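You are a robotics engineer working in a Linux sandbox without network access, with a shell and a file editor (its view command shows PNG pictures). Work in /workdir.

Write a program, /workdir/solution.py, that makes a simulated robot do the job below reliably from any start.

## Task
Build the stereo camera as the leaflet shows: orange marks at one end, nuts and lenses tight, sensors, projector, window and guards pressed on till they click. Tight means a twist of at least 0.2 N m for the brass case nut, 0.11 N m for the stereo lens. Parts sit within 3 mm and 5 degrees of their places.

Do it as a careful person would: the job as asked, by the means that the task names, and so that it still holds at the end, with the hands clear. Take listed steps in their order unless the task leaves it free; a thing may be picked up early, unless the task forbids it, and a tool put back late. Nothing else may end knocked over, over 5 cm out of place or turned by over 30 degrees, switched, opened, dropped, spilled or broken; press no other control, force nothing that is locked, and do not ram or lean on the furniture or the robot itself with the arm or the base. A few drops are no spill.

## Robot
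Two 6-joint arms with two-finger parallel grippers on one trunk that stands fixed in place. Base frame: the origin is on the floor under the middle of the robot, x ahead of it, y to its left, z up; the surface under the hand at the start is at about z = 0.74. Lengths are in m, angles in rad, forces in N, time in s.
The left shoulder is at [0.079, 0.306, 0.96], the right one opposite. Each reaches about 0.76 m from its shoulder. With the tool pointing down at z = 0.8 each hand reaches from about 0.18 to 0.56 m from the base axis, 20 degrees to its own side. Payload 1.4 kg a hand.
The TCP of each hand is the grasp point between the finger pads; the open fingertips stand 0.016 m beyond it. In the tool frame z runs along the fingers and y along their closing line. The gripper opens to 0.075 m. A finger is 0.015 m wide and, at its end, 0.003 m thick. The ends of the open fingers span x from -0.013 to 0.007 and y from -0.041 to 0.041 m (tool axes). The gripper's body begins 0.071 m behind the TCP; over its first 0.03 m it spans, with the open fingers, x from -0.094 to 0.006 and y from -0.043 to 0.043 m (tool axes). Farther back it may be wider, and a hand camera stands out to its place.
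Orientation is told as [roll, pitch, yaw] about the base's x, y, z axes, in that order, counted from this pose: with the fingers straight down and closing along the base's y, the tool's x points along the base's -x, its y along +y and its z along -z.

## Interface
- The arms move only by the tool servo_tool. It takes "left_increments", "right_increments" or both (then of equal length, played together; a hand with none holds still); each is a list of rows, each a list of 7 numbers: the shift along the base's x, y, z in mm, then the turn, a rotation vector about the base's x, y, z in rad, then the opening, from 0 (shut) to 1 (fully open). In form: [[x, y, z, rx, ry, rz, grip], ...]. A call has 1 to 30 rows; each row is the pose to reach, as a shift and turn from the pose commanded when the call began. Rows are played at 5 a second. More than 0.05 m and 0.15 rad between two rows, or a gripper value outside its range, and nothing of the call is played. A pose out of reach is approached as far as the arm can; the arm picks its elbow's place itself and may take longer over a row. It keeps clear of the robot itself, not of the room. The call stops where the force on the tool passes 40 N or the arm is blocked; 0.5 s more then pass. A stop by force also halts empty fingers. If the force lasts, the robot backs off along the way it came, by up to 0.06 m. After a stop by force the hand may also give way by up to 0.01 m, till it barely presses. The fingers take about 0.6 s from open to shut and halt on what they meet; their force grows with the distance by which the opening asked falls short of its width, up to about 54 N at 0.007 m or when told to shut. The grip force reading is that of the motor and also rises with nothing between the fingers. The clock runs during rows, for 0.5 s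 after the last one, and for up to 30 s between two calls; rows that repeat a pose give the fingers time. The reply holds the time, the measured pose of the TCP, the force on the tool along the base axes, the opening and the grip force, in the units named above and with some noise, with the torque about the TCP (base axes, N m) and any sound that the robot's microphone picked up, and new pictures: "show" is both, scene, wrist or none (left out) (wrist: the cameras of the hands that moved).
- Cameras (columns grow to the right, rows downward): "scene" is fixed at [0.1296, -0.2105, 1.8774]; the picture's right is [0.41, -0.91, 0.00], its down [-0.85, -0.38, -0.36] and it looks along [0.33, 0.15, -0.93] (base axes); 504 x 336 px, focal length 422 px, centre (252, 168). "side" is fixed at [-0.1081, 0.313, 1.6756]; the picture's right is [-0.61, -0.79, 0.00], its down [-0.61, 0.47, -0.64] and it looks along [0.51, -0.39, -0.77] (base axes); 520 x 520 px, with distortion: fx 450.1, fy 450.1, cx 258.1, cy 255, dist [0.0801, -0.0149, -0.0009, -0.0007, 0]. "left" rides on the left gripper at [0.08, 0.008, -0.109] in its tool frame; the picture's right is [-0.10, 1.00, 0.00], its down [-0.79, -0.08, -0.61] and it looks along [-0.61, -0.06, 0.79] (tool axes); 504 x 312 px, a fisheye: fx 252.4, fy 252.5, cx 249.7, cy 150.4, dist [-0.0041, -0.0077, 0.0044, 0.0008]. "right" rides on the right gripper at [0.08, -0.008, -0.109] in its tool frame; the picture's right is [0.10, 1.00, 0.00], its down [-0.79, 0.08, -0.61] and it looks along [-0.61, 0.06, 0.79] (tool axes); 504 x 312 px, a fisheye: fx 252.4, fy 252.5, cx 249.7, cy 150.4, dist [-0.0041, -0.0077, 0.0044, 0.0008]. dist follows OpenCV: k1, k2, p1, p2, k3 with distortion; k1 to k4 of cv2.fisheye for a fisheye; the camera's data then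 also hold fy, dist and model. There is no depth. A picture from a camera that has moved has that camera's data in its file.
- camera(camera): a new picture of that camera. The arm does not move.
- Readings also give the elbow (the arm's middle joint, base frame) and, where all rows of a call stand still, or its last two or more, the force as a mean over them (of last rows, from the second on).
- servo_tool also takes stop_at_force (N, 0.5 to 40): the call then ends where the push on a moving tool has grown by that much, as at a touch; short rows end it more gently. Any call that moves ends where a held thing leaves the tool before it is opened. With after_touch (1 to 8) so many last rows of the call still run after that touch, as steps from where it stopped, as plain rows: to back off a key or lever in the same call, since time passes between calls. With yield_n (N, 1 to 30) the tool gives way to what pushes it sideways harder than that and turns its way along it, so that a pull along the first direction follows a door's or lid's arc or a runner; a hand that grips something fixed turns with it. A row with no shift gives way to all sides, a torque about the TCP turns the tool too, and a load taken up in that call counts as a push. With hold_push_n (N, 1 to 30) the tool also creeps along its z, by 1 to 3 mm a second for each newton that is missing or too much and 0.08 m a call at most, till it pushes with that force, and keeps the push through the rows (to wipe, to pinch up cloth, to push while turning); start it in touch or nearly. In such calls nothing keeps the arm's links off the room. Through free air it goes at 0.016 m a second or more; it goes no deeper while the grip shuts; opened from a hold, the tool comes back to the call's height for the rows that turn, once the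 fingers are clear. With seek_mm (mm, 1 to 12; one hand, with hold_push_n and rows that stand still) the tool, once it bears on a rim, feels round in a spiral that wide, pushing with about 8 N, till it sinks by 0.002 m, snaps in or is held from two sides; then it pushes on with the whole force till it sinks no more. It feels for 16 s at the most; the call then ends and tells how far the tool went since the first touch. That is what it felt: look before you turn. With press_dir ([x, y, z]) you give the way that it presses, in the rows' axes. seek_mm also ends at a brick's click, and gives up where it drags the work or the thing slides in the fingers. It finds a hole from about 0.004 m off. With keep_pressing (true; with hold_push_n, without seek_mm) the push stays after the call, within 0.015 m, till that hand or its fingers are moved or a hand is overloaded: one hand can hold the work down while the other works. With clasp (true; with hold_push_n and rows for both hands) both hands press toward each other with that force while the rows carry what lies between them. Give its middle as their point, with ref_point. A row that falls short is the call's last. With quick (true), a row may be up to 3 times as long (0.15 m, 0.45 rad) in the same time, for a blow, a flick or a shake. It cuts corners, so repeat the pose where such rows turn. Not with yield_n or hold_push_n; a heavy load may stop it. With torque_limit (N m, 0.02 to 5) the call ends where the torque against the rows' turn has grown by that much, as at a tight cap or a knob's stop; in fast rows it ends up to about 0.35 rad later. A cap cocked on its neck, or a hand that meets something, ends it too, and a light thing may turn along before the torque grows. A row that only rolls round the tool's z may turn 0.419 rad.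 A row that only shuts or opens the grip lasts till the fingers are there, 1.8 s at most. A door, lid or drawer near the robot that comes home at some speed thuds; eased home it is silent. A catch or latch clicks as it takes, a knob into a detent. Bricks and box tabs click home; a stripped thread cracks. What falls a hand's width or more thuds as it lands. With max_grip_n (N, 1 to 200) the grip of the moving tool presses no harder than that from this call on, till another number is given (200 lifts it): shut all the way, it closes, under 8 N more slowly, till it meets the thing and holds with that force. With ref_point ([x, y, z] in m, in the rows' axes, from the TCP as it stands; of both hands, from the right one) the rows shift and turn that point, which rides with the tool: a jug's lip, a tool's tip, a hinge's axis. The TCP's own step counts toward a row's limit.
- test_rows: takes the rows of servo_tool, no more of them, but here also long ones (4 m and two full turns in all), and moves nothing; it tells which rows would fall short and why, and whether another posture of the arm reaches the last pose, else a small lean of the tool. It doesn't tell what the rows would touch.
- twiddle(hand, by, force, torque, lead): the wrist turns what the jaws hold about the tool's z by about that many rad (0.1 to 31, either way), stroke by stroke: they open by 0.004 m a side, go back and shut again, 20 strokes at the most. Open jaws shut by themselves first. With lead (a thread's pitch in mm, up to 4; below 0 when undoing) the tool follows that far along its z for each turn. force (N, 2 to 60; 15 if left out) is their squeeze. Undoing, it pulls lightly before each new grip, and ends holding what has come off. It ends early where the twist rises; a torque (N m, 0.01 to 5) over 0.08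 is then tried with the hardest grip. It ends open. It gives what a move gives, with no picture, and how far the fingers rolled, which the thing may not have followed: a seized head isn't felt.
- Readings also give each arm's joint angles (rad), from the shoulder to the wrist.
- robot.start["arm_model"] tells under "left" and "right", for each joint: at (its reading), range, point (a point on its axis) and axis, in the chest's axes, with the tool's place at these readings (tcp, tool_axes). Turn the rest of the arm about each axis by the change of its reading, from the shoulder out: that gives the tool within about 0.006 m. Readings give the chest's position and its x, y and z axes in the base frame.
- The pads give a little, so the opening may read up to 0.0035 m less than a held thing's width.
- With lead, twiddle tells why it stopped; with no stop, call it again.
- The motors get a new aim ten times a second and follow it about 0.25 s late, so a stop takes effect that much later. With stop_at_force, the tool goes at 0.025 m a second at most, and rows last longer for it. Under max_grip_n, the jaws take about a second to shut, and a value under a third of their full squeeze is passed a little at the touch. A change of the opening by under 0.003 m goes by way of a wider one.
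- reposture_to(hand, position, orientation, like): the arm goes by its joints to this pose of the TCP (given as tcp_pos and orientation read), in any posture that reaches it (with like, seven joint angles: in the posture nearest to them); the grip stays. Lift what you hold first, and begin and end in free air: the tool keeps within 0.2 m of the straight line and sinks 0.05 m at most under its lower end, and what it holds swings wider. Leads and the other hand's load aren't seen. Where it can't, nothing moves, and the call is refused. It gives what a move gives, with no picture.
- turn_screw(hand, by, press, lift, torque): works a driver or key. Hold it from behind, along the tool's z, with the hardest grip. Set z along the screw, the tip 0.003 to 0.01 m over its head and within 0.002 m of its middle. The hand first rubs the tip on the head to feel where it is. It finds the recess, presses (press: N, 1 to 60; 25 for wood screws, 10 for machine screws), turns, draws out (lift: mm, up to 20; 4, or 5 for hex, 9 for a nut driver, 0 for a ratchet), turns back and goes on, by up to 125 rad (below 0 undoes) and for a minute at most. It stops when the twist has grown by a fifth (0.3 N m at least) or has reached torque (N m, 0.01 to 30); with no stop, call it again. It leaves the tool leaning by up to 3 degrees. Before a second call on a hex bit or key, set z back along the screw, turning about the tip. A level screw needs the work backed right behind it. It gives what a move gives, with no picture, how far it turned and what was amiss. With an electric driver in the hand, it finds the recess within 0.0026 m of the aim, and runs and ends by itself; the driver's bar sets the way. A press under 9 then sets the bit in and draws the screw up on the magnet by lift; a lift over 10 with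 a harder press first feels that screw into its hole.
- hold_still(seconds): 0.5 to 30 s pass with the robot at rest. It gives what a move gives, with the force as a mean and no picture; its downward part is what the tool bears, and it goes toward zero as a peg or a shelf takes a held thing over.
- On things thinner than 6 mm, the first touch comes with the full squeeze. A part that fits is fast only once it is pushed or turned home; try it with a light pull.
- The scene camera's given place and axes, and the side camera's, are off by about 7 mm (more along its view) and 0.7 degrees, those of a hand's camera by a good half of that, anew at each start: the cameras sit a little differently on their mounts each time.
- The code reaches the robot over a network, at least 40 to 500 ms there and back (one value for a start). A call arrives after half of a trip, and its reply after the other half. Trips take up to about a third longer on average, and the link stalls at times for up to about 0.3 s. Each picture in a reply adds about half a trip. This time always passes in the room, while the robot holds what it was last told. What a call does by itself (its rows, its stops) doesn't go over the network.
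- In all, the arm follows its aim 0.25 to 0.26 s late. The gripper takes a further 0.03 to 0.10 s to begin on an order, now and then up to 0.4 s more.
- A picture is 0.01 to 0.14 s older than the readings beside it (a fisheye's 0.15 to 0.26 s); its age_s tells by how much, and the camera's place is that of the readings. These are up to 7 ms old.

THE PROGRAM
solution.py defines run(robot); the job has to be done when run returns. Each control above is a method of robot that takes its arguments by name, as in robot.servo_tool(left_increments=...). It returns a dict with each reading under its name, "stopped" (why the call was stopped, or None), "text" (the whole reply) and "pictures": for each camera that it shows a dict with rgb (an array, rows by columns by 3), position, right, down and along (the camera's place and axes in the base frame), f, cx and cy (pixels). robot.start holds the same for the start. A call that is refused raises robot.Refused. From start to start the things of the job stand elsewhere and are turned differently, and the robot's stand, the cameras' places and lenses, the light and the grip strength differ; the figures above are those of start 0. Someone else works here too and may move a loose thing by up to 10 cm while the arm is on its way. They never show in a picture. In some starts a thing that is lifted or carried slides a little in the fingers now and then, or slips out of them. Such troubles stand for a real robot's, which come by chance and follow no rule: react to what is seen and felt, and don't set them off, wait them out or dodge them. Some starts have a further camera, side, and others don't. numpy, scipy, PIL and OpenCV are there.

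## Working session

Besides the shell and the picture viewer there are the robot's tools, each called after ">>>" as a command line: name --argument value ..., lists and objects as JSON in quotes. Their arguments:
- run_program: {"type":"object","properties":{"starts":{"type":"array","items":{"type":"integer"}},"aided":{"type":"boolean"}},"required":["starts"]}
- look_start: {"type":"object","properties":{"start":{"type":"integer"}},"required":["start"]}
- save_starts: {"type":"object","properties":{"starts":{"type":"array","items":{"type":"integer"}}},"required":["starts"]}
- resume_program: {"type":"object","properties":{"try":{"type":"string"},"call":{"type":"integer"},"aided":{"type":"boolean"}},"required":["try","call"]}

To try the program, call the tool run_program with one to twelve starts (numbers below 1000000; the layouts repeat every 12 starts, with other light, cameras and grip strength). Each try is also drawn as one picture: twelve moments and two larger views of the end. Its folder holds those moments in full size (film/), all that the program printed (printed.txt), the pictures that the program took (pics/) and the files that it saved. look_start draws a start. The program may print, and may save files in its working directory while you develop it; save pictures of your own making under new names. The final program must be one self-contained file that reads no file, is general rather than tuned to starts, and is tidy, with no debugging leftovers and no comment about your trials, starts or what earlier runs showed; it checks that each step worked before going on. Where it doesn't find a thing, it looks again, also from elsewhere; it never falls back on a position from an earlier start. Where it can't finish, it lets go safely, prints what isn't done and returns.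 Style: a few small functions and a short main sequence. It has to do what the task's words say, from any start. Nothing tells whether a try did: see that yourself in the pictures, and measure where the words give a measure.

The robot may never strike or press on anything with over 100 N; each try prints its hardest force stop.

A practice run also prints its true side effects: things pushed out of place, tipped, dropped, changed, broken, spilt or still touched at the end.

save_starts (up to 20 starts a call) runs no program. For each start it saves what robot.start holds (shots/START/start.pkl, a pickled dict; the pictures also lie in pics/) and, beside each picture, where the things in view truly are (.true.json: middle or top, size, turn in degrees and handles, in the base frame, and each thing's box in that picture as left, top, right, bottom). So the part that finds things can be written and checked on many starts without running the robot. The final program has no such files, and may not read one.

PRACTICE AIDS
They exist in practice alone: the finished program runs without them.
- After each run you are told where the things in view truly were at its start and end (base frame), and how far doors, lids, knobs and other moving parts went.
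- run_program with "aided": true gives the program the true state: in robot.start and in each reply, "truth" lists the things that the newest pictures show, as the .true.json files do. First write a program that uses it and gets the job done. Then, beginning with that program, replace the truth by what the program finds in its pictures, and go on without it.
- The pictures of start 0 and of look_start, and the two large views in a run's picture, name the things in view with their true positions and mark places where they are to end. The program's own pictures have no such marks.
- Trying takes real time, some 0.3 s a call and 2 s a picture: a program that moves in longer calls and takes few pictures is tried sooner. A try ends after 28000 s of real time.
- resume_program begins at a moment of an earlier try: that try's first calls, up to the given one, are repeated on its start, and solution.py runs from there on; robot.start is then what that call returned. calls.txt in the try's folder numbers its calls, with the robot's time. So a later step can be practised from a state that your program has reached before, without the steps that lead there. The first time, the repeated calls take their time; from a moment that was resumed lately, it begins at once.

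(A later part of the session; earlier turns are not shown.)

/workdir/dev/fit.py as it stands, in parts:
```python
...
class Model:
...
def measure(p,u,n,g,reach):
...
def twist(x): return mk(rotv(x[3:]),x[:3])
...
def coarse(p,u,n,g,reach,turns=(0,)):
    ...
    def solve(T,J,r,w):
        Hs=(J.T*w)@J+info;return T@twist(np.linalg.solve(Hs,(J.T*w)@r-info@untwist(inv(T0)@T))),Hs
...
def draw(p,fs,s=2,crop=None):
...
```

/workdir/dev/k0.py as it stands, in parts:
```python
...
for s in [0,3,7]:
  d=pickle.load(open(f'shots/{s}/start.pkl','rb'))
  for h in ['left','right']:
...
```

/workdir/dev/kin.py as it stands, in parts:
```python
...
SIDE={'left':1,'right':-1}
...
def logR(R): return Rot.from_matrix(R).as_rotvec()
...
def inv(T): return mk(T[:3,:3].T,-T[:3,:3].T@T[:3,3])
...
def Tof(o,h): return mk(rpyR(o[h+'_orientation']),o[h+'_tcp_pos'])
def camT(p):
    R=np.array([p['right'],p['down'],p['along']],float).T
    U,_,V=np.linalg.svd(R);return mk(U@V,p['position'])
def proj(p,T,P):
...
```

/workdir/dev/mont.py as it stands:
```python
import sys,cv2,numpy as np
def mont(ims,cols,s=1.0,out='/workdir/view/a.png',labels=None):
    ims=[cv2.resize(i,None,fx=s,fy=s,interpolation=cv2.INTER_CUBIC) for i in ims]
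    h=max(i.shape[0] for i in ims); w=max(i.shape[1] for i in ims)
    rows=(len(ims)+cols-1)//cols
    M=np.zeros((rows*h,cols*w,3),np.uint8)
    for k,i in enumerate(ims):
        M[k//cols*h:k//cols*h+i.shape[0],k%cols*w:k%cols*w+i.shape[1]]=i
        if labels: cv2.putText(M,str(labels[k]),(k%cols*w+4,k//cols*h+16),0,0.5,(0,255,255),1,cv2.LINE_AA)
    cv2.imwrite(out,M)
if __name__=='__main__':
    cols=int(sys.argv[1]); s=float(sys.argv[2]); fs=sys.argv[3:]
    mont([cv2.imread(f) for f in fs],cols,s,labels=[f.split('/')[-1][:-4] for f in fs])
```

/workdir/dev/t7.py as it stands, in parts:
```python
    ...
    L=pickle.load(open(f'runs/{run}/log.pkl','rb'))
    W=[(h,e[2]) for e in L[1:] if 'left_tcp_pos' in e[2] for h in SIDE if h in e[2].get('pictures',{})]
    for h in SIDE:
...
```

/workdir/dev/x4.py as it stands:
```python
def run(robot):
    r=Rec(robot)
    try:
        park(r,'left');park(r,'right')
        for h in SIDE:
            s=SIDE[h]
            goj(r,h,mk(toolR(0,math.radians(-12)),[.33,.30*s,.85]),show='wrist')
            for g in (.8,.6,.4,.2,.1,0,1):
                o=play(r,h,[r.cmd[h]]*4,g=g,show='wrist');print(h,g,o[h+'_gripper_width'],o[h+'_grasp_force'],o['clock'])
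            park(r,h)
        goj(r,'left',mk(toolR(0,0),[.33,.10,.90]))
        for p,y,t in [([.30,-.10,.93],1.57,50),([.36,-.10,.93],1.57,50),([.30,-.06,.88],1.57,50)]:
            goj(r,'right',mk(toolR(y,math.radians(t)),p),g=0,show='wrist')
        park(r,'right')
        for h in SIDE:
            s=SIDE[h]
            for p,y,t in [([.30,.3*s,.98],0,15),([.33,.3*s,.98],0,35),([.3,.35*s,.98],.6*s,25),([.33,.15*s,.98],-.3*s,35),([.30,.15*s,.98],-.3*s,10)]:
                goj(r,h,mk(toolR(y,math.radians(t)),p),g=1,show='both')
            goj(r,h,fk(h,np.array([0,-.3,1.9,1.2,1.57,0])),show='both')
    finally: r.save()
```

```bash
cd /workdir; ls runs/008_start7/pics/*.png | xargs -n1 basename | tr '\n' ' '; python3 dev/mont.py 3 1 $(ls runs/008_start7/pics/*left.png | sed -n '2p;4p;5p;6p;8p;10p;11p;13p;14p') $(ls runs/008_start7/pics/*right.png | sed -n '10,12p;13p;14p') $(ls runs/008_start7/pics/*scene.png | tail -1); grep -ho '{"name": "leaflet"[^}]*}' shots/*/pics/*.true.json | sed 's/, "box.*//' | sort | uniq
```

```text
000_left.png 000_right.png 000_scene.png 000_side.png 003_left.png 005_left.png 006_left.png 007_left.png 009_left.png 010_left.png 011_left.png 013_left.png 015_right.png 017_right.png 018_right.png 019_right.png 021_right.png 022_right.png 023_right.png 025_right.png 029_right.png 030_right.png 032_right.png 035_left.png 035_scene.png 036_left.png 036_scene.png 037_left.png 037_scene.png 038_left.png 038_scene.png 039_left.png 039_scene.png 040_left.png 040_scene.png 041_right.png 041_scene.png 042_right.png 042_scene.png 043_right.png 043_scene.png 044_right.png 044_scene.png 045_right.png 045_scene.png 046_right.png 046_scene.png 
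```

View /workdir/view/a.png

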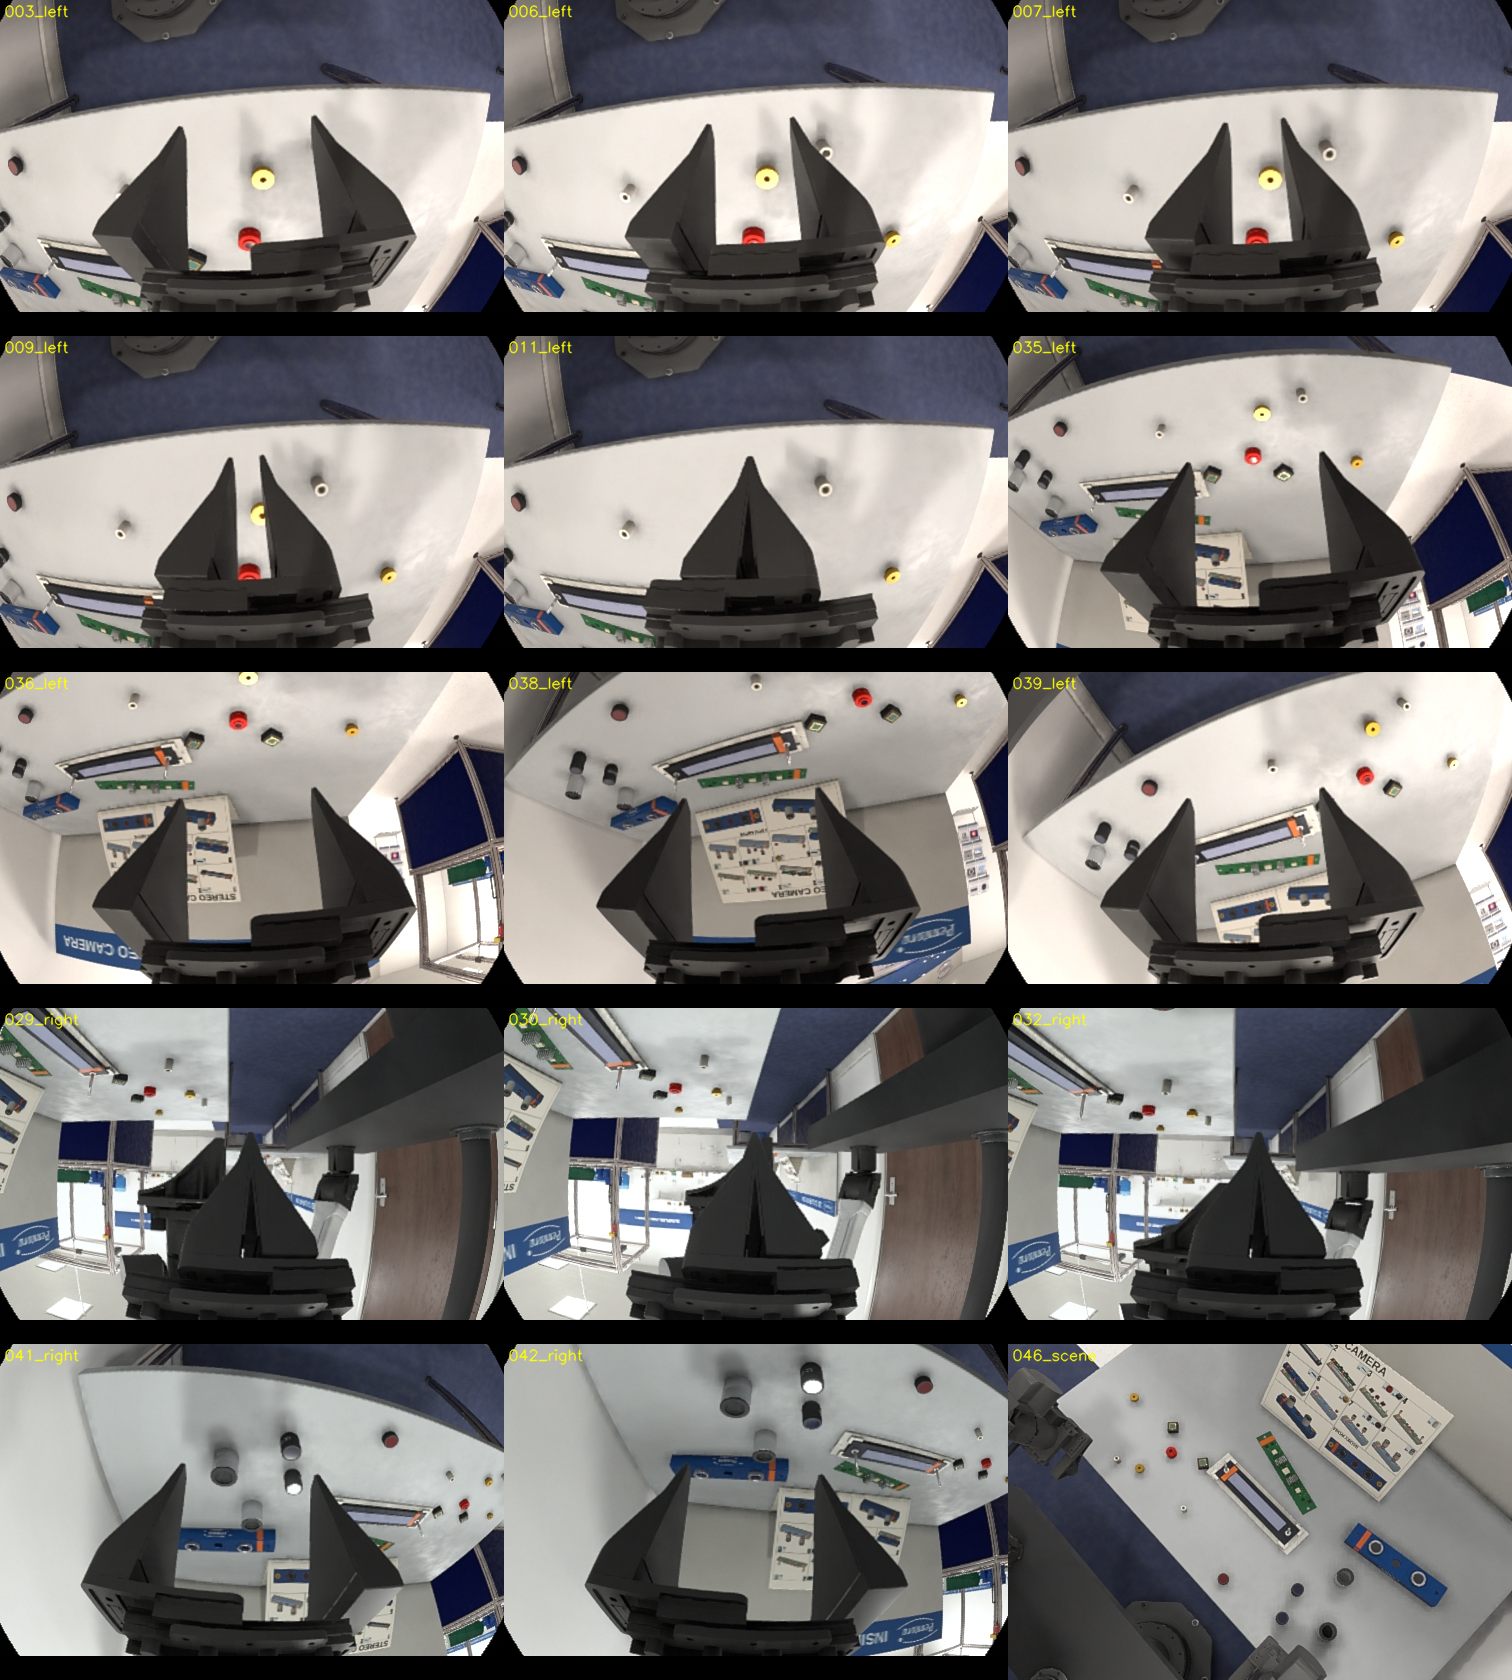

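```bash
cd /workdir; cat > dev/t8.py <<'EOF'
import sys;sys.path.insert(0,'dev')
from models import *; import pickle; from mont import mont
from scipy.optimize import least_squares
np.set_printoptions(precision=1,suppress=True,linewidth=200)
V=[];keys={}
L=pickle.load(open('runs/008_start7/log.pkl','rb'))
for e in L[1:19]:
    o=e[2]
    for h in SIDE:
        if h in o.get('pictures',{}): V.append((keys.setdefault((7,h),len(keys)),o['pictures'][h],inv(Tof(o,h))@camT(o['pictures'][h]),o[h+'_gripper_width']))
G={h:[] for h in SIDE}
for s in range(32):
    o=pickle.load(open(f'shots/{s}/start.pkl','rb'))
    for h in SIDE:
        X=inv(Tof(o,h))@camT(o['pictures'][h]);G[h].append(X)
        if s!=7: V.append((keys.setdefault((s,h),len(keys)),o['pictures'][h],X,.075))
for h in SIDE: print(h,np.mean([X[:3,3] for X in G[h]],0)*1000,np.std([X[:3,3] for X in G[h]],0)*1000,np.mean([logR(X[:3,:3]) for X in G[h]],0)*1000,np.std([logR(X[:3,:3]) for X in G[h]],0)*1000)
# outline of the +y finger, from outer base over the tip to the inner base
P0=np.array([[6,24,-32],[6,16,-18],[6,9,-4],[6,6,5],[6,2.5,15.5],[5,.5,16],[-3,0,15],[-12,0,7],[-25,0,-7],[-45,0,-28]],float)
NS=[10,10,8,8,3,4,6,8,10]
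def pts(P,w,sg):
    X=np.vstack([P[i]+(P[i+1]-P[i])*((np.arange(n)+.5)/n)[:,None] for i,n in enumerate(NS)])/1000
    D=np.vstack([np.tile(P[i+1]-P[i],(n,1)) for i,n in enumerate(NS)])/1000
    return (X+[0,w/2,0])*[1,sg,1],D*[1,sg,1]
def uv(p,X,P,w):
    U=[];N=[]
    for sg in (1,-1):
        A,D=pts(P,w,sg);u=proj(p,X,A);t=proj(p,X,A+D*.01)-u;t/=np.linalg.norm(t,axis=1)[:,None];U.append(u);N.append(sg*np.c_[-t[:,1],t[:,0]])
    return np.vstack(U),np.vstack(N)
K=len(keys);P=P0.copy();m=np.zeros((K,6))
seg=np.tile(np.repeat(np.arange(len(NS)),NS),2)
g=lambda n:np.full((n,3),3**-.5)
for it in range(12):
    reach=[10,6,4,3,3,2,2,2,1.5,1.5,1.5,1.5][it]
    n=P.size+6*K;Hs=np.diag(np.r_[np.tile([1/2**2,1/4**2,1/2**2],len(P)),np.tile([1/.003**2]*3+[1/.005**2]*3,K)]);b=-Hs@np.r_[(P-P0).ravel(),m.ravel()];rs=[]
    for k,p,X,w in V:
        Xk=X@twist(m[k]);u,nn=uv(p,Xk,P,w)
        if it==0:
            v=coarse(p,u,nn,g(len(u)),20)[1];off=((v-u)*nn).sum(1);st=np.full(len(u),50.)
        else: off,st=measure(p,u,nn,g(len(u)),reach)
        if w<.012: st=st*(seg<4)
        J=np.zeros((len(u),n))
        if it>1:
            for i in range(P.size):
                Q=P.copy();Q.flat[i]+=.01;J[:,i]=((uv(p,Xk,Q,w)[0]-u)*nn).sum(1)/.01
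        for i in range(6): J[:,P.size+6*k+i]=((uv(p,Xk@twist(np.eye(6)[i]*1e-5),P,w)[0]-u)*nn).sum(1)/1e-5
        wt=st/(st+30)/(1+(off/(reach*.4))**2)**2*2;Hs+=(J.T*wt)@J;b+=(J.T*wt)@off;rs.append(off[st>20])
    x=np.linalg.solve(Hs,b);P+=x[:P.size].reshape(-1,3);m+=x[P.size:].reshape(-1,6);rs=np.concatenate(rs)
print(np.median(np.abs(rs)),(np.abs(rs)<.8).mean());print(repr(P));print(m.mean(0)*1000,m.std(0)*1000);print(m[:4]*1000)
ims=[]
for k,p,X,w in [V[i] for i in (0,3,6,9,17,20,23,30)]:
    u,_=uv(p,X@twist(m[k]),P,w);ims.append(draw(p,[dict(u=u,good=np.ones(len(u)))],3)[300:700,350:1150])
mont(ims,2)
EOF
python3 dev/t8.py
```

```text
left [  80.2    7.8 -108.9] [0.7 0.6 0.2] [-496.5 -547.5 1601.6] [1.3 1.2 1.1]
right [  80.    -7.8 -109.1] [0.5 0.4 0.6] [-533.6 -483.7 1415.4] [1.4 1.2 1.1]
0.11083721225848966 0.9861811800833516
array([[  6.6,  16.5, -32.8],
       [  6.7,  10.2, -17.7],
       [  6.6,   7.5, -10.7],
       [  6.6,   4.7,   5.4],
       [  6.8,   2.6,  16. ],
       [  6. ,  -0. ,  16. ],
       [ -4.1,  -0.1,  15.8],
       [-15.1,  -0.1,   4.4],
       [-24.9,   0.5,  -6.5],
       [-44.6,   1.8, -28.3]])
[ 1.  -0.1  0.3  0.   0.8  0.1] [2.2 2.5 4.7 2.3 2.  3.8]
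[[ 1.5 -0.7  1.8  4.   0.2 -3.6]
 [ 1.1 -2.7  2.4  4.1 -6.1  0.4]
 [-0.9  3.2 -2.  -5.1  1.  -0.2]
 [ 1.8  0.5 -7.  -1.6  0.8  0.4]]
```

View /workdir/view/a.png

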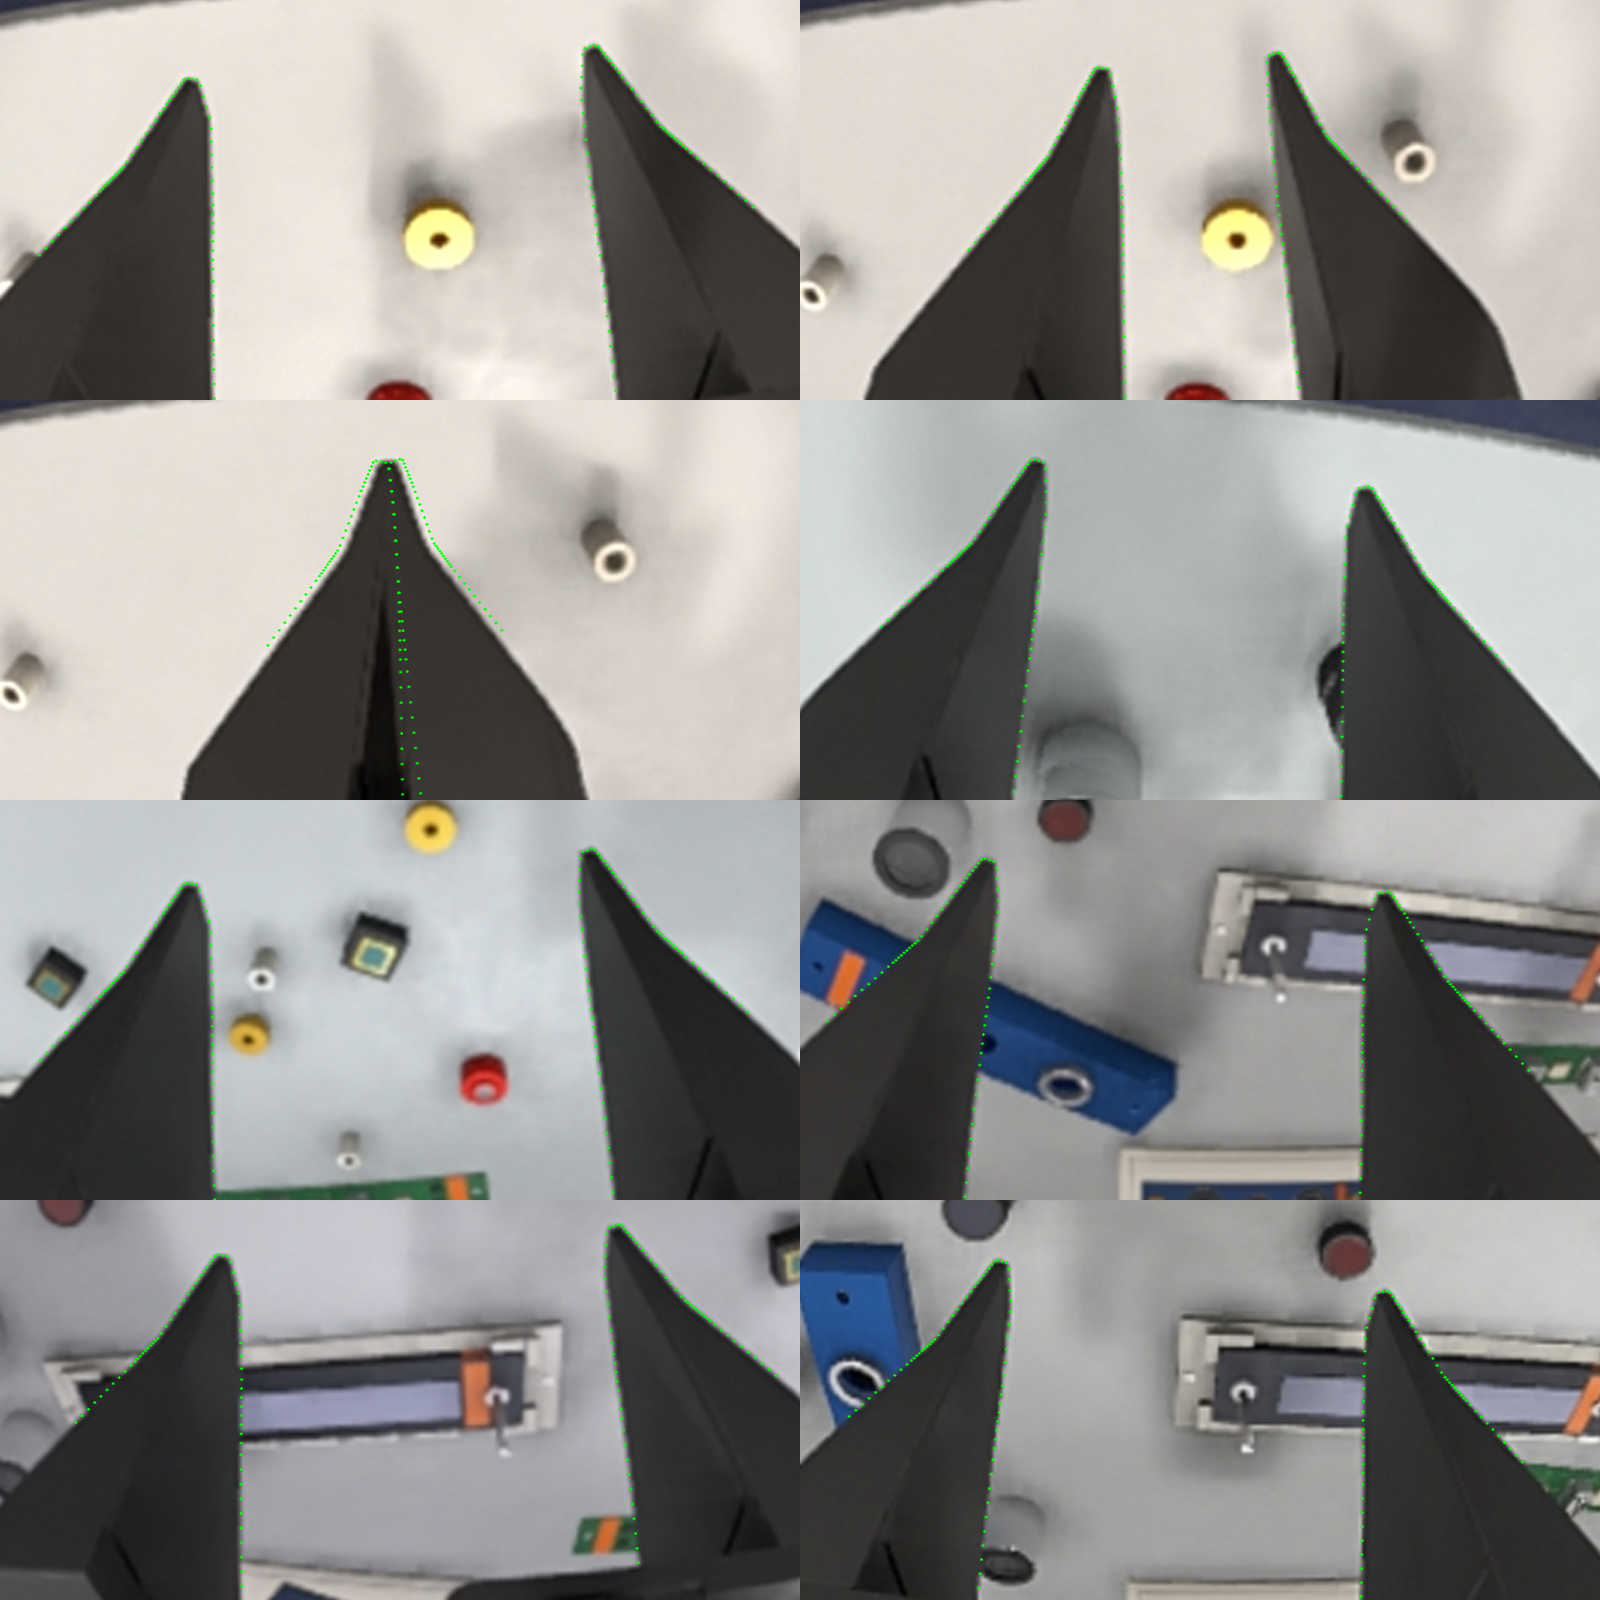

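```bash
cd /workdir; ls; ls dev runs; wc -l dev/*.py; cat dev/kin.py
```

```text
dev
pics
runs
shots
solution.py
start0
view
dev:
ba.py
cal2.pkl
cal3.pkl
fit.py
k0.py
kin.py
models.py
mont.py
t1.py
t2.py
t3.py
t4.py
t5.py
t6.py
t7.py
t8.py
x1.py
x2.py
x3.py
x4.py
xlib.py

runs:
002_start7
003_start0
005_start2
006_start26
007_start26
008_start7
   26 dev/ba.py
  131 dev/fit.py
   17 dev/k0.py
   71 dev/kin.py
   43 dev/models.py
   13 dev/mont.py
   18 dev/t1.py
   19 dev/t2.py
   12 dev/t3.py
   12 dev/t4.py
   37 dev/t5.py
   24 dev/t6.py
   29 dev/t7.py
   53 dev/t8.py
   33 dev/x1.py
   23 dev/x2.py
   38 dev/x3.py
   20 dev/x4.py
   46 dev/xlib.py
  665 total
import numpy as np, math, cv2
from scipy.spatial.transform import Rotation as Rot
R0=np.diag([-1.,1.,-1.])
SIDE={'left':1,'right':-1}
LO=np.array([-2.583,-1.536,0.035,-1.536,0.035,-2.059]); HI=np.array([3.019,2.059,3.054,1.536,3.107,2.059])
Q0=np.array([0,0,np.pi/2,np.pi/2,np.pi/2,0])
def rotv(v): return cv2.Rodrigues(np.asarray(v,float))[0]
def logR(R): return Rot.from_matrix(R).as_rotvec()
def mk(R,p):
    T=np.eye(4);T[:3,:3]=R;T[:3,3]=p;return T
def inv(T): return mk(T[:3,:3].T,-T[:3,:3].T@T[:3,3])
def app(T,P): return np.asarray(P)@T[:3,:3].T+T[:3,3]
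def chain(h):
    s=SIDE[h];y=0.3*s
    P=np.array([[.06,y,.96],[.08,y,.96],[.08,y,1.224],[.325,y,1.284],[.325,y,1.21],[.325,y,1.21]])
    A=np.array([[0,0,-s],[0,1,0],[0,1,0],[0,1,0],[s,0,0],[0,0,s]],float)
    return P,A,mk(R0,[.281,y,1.0437])
def fk(h,q,full=False):
    P,A,M=chain(h);T=np.eye(4);ps=[];ax=[]
    for j in range(6):
        ps.append(app(T,P[j]));ax.append(T[:3,:3]@A[j])
        R=rotv(A[j]*(q[j]-Q0[j]));T=T@mk(R,P[j]-R@P[j])
    return (T@M,np.array(ps),np.array(ax)) if full else T@M
def jac(h,q):
    T,ps,ax=fk(h,q,True)
    return np.vstack([np.cross(ax,T[:3,3]-ps).T,ax.T])
L1=.264;L2=math.hypot(.245,.06);B2=math.atan2(.06,.245)
def ik(h,T):
    s=SIDE[h];x,z=T[:3,0],T[:3,2]
    W=T[:3,3]-.1663*z-.044*x-[.06,.3*s,.96]
    a=math.atan2(W[1],W[0]);u=np.array([math.cos(a),math.sin(a),0]);n=np.array([-u[1],u[0],0])
    tilt=math.atan2(z@u,-z[2])
    r=W@u-.02-.074*math.sin(tilt);hh=W[2]+.074*math.cos(tilt);d=math.hypot(r,hh)
    c=(d*d-L1*L1-L2*L2)/(2*L1*L2)
    if abs(c)>1: return None
    b=math.acos(c)
    q2=math.atan2(r,hh)-math.atan2(L2*math.sin(b),L1+L2*math.cos(b));q3=b+B2
    q4=math.pi-tilt-q2-q3
    q5=math.pi/2+s*math.asin(np.clip(z@n,-1,1))
    a5=u*math.cos(tilt)+np.array([0,0,math.sin(tilt)])
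    q6=s*math.atan2(np.cross(a5,-x)@(-z),a5@(-x))
    return np.array([-s*a,q2,q3,q4,q5,q6])
def toolR(yaw,tilt,roll=0): return rotv([0,0,yaw])@rotv([0,-tilt,0])@rotv([roll,0,0])@R0
def rpyR(o): return Rot.from_euler('xyz',o).as_matrix()@R0
def qof(o,h): return np.array(o[h+'_joint angles'])[[0,1,3,4,5,6]]
def Tof(o,h): return mk(rpyR(o[h+'_orientation']),o[h+'_tcp_pos'])
def camT(p):
    R=np.array([p['right'],p['down'],p['along']],float).T
    U,_,V=np.linalg.svd(R);return mk(U@V,p['position'])
def proj(p,T,P):
    X=app(inv(T),np.atleast_2d(P));fx=p['f'];fy=p.get('fy',fx);k=p.get('dist')
    if p.get('model')=='fisheye':
        r=np.hypot(X[:,0],X[:,1])+1e-12;t=np.arctan2(r,X[:,2]);t2=t*t
        m=t*(1+t2*(k[0]+t2*(k[1]+t2*(k[2]+t2*k[3]))))/r;x,y=X[:,0]*m,X[:,1]*m
    else:
        x,y=X[:,0]/X[:,2],X[:,1]/X[:,2]
        if k is not None:
            r2=x*x+y*y;m=1+r2*(k[0]+r2*(k[1]+r2*k[4]))
            x,y=x*m+2*k[2]*x*y+k[3]*(r2+2*x*x),y*m+k[2]*(r2+2*y*y)+2*k[3]*x*y
    return np.stack([fx*x+p['cx'],fy*y+p['cy']],1)
def rays(p,T,uv):
    uv=np.atleast_2d(np.array(uv,float));K=np.array([[p['f'],0,p['cx']],[0,p.get('fy',p['f']),p['cy']],[0,0,1]])
    if p.get('model')=='fisheye':
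        k=p['dist'];x=(uv[:,0]-K[0,2])/K[0,0];y=(uv[:,1]-K[1,2])/K[1,1];r=np.hypot(x,y)+1e-12;t=r.copy()
        for _ in range(5): t2=t*t;t=r/(1+t2*(k[0]+t2*(k[1]+t2*(k[2]+t2*k[3]))))
        d=np.stack([np.sin(t)*x/r,np.sin(t)*y/r,np.cos(t)],1)
    else:
        d=cv2.undistortPoints(uv[:,None],K,np.array(p.get('dist',np.zeros(5)),float))[:,0];d=np.c_[d,np.ones(len(d))]
    return d@T[:3,:3].T
def onplane(p,T,uv,z):
    d=rays(p,T,uv);return T[:3,3]+d*((z-T[2,3])/d[:,2])[:,None]
```

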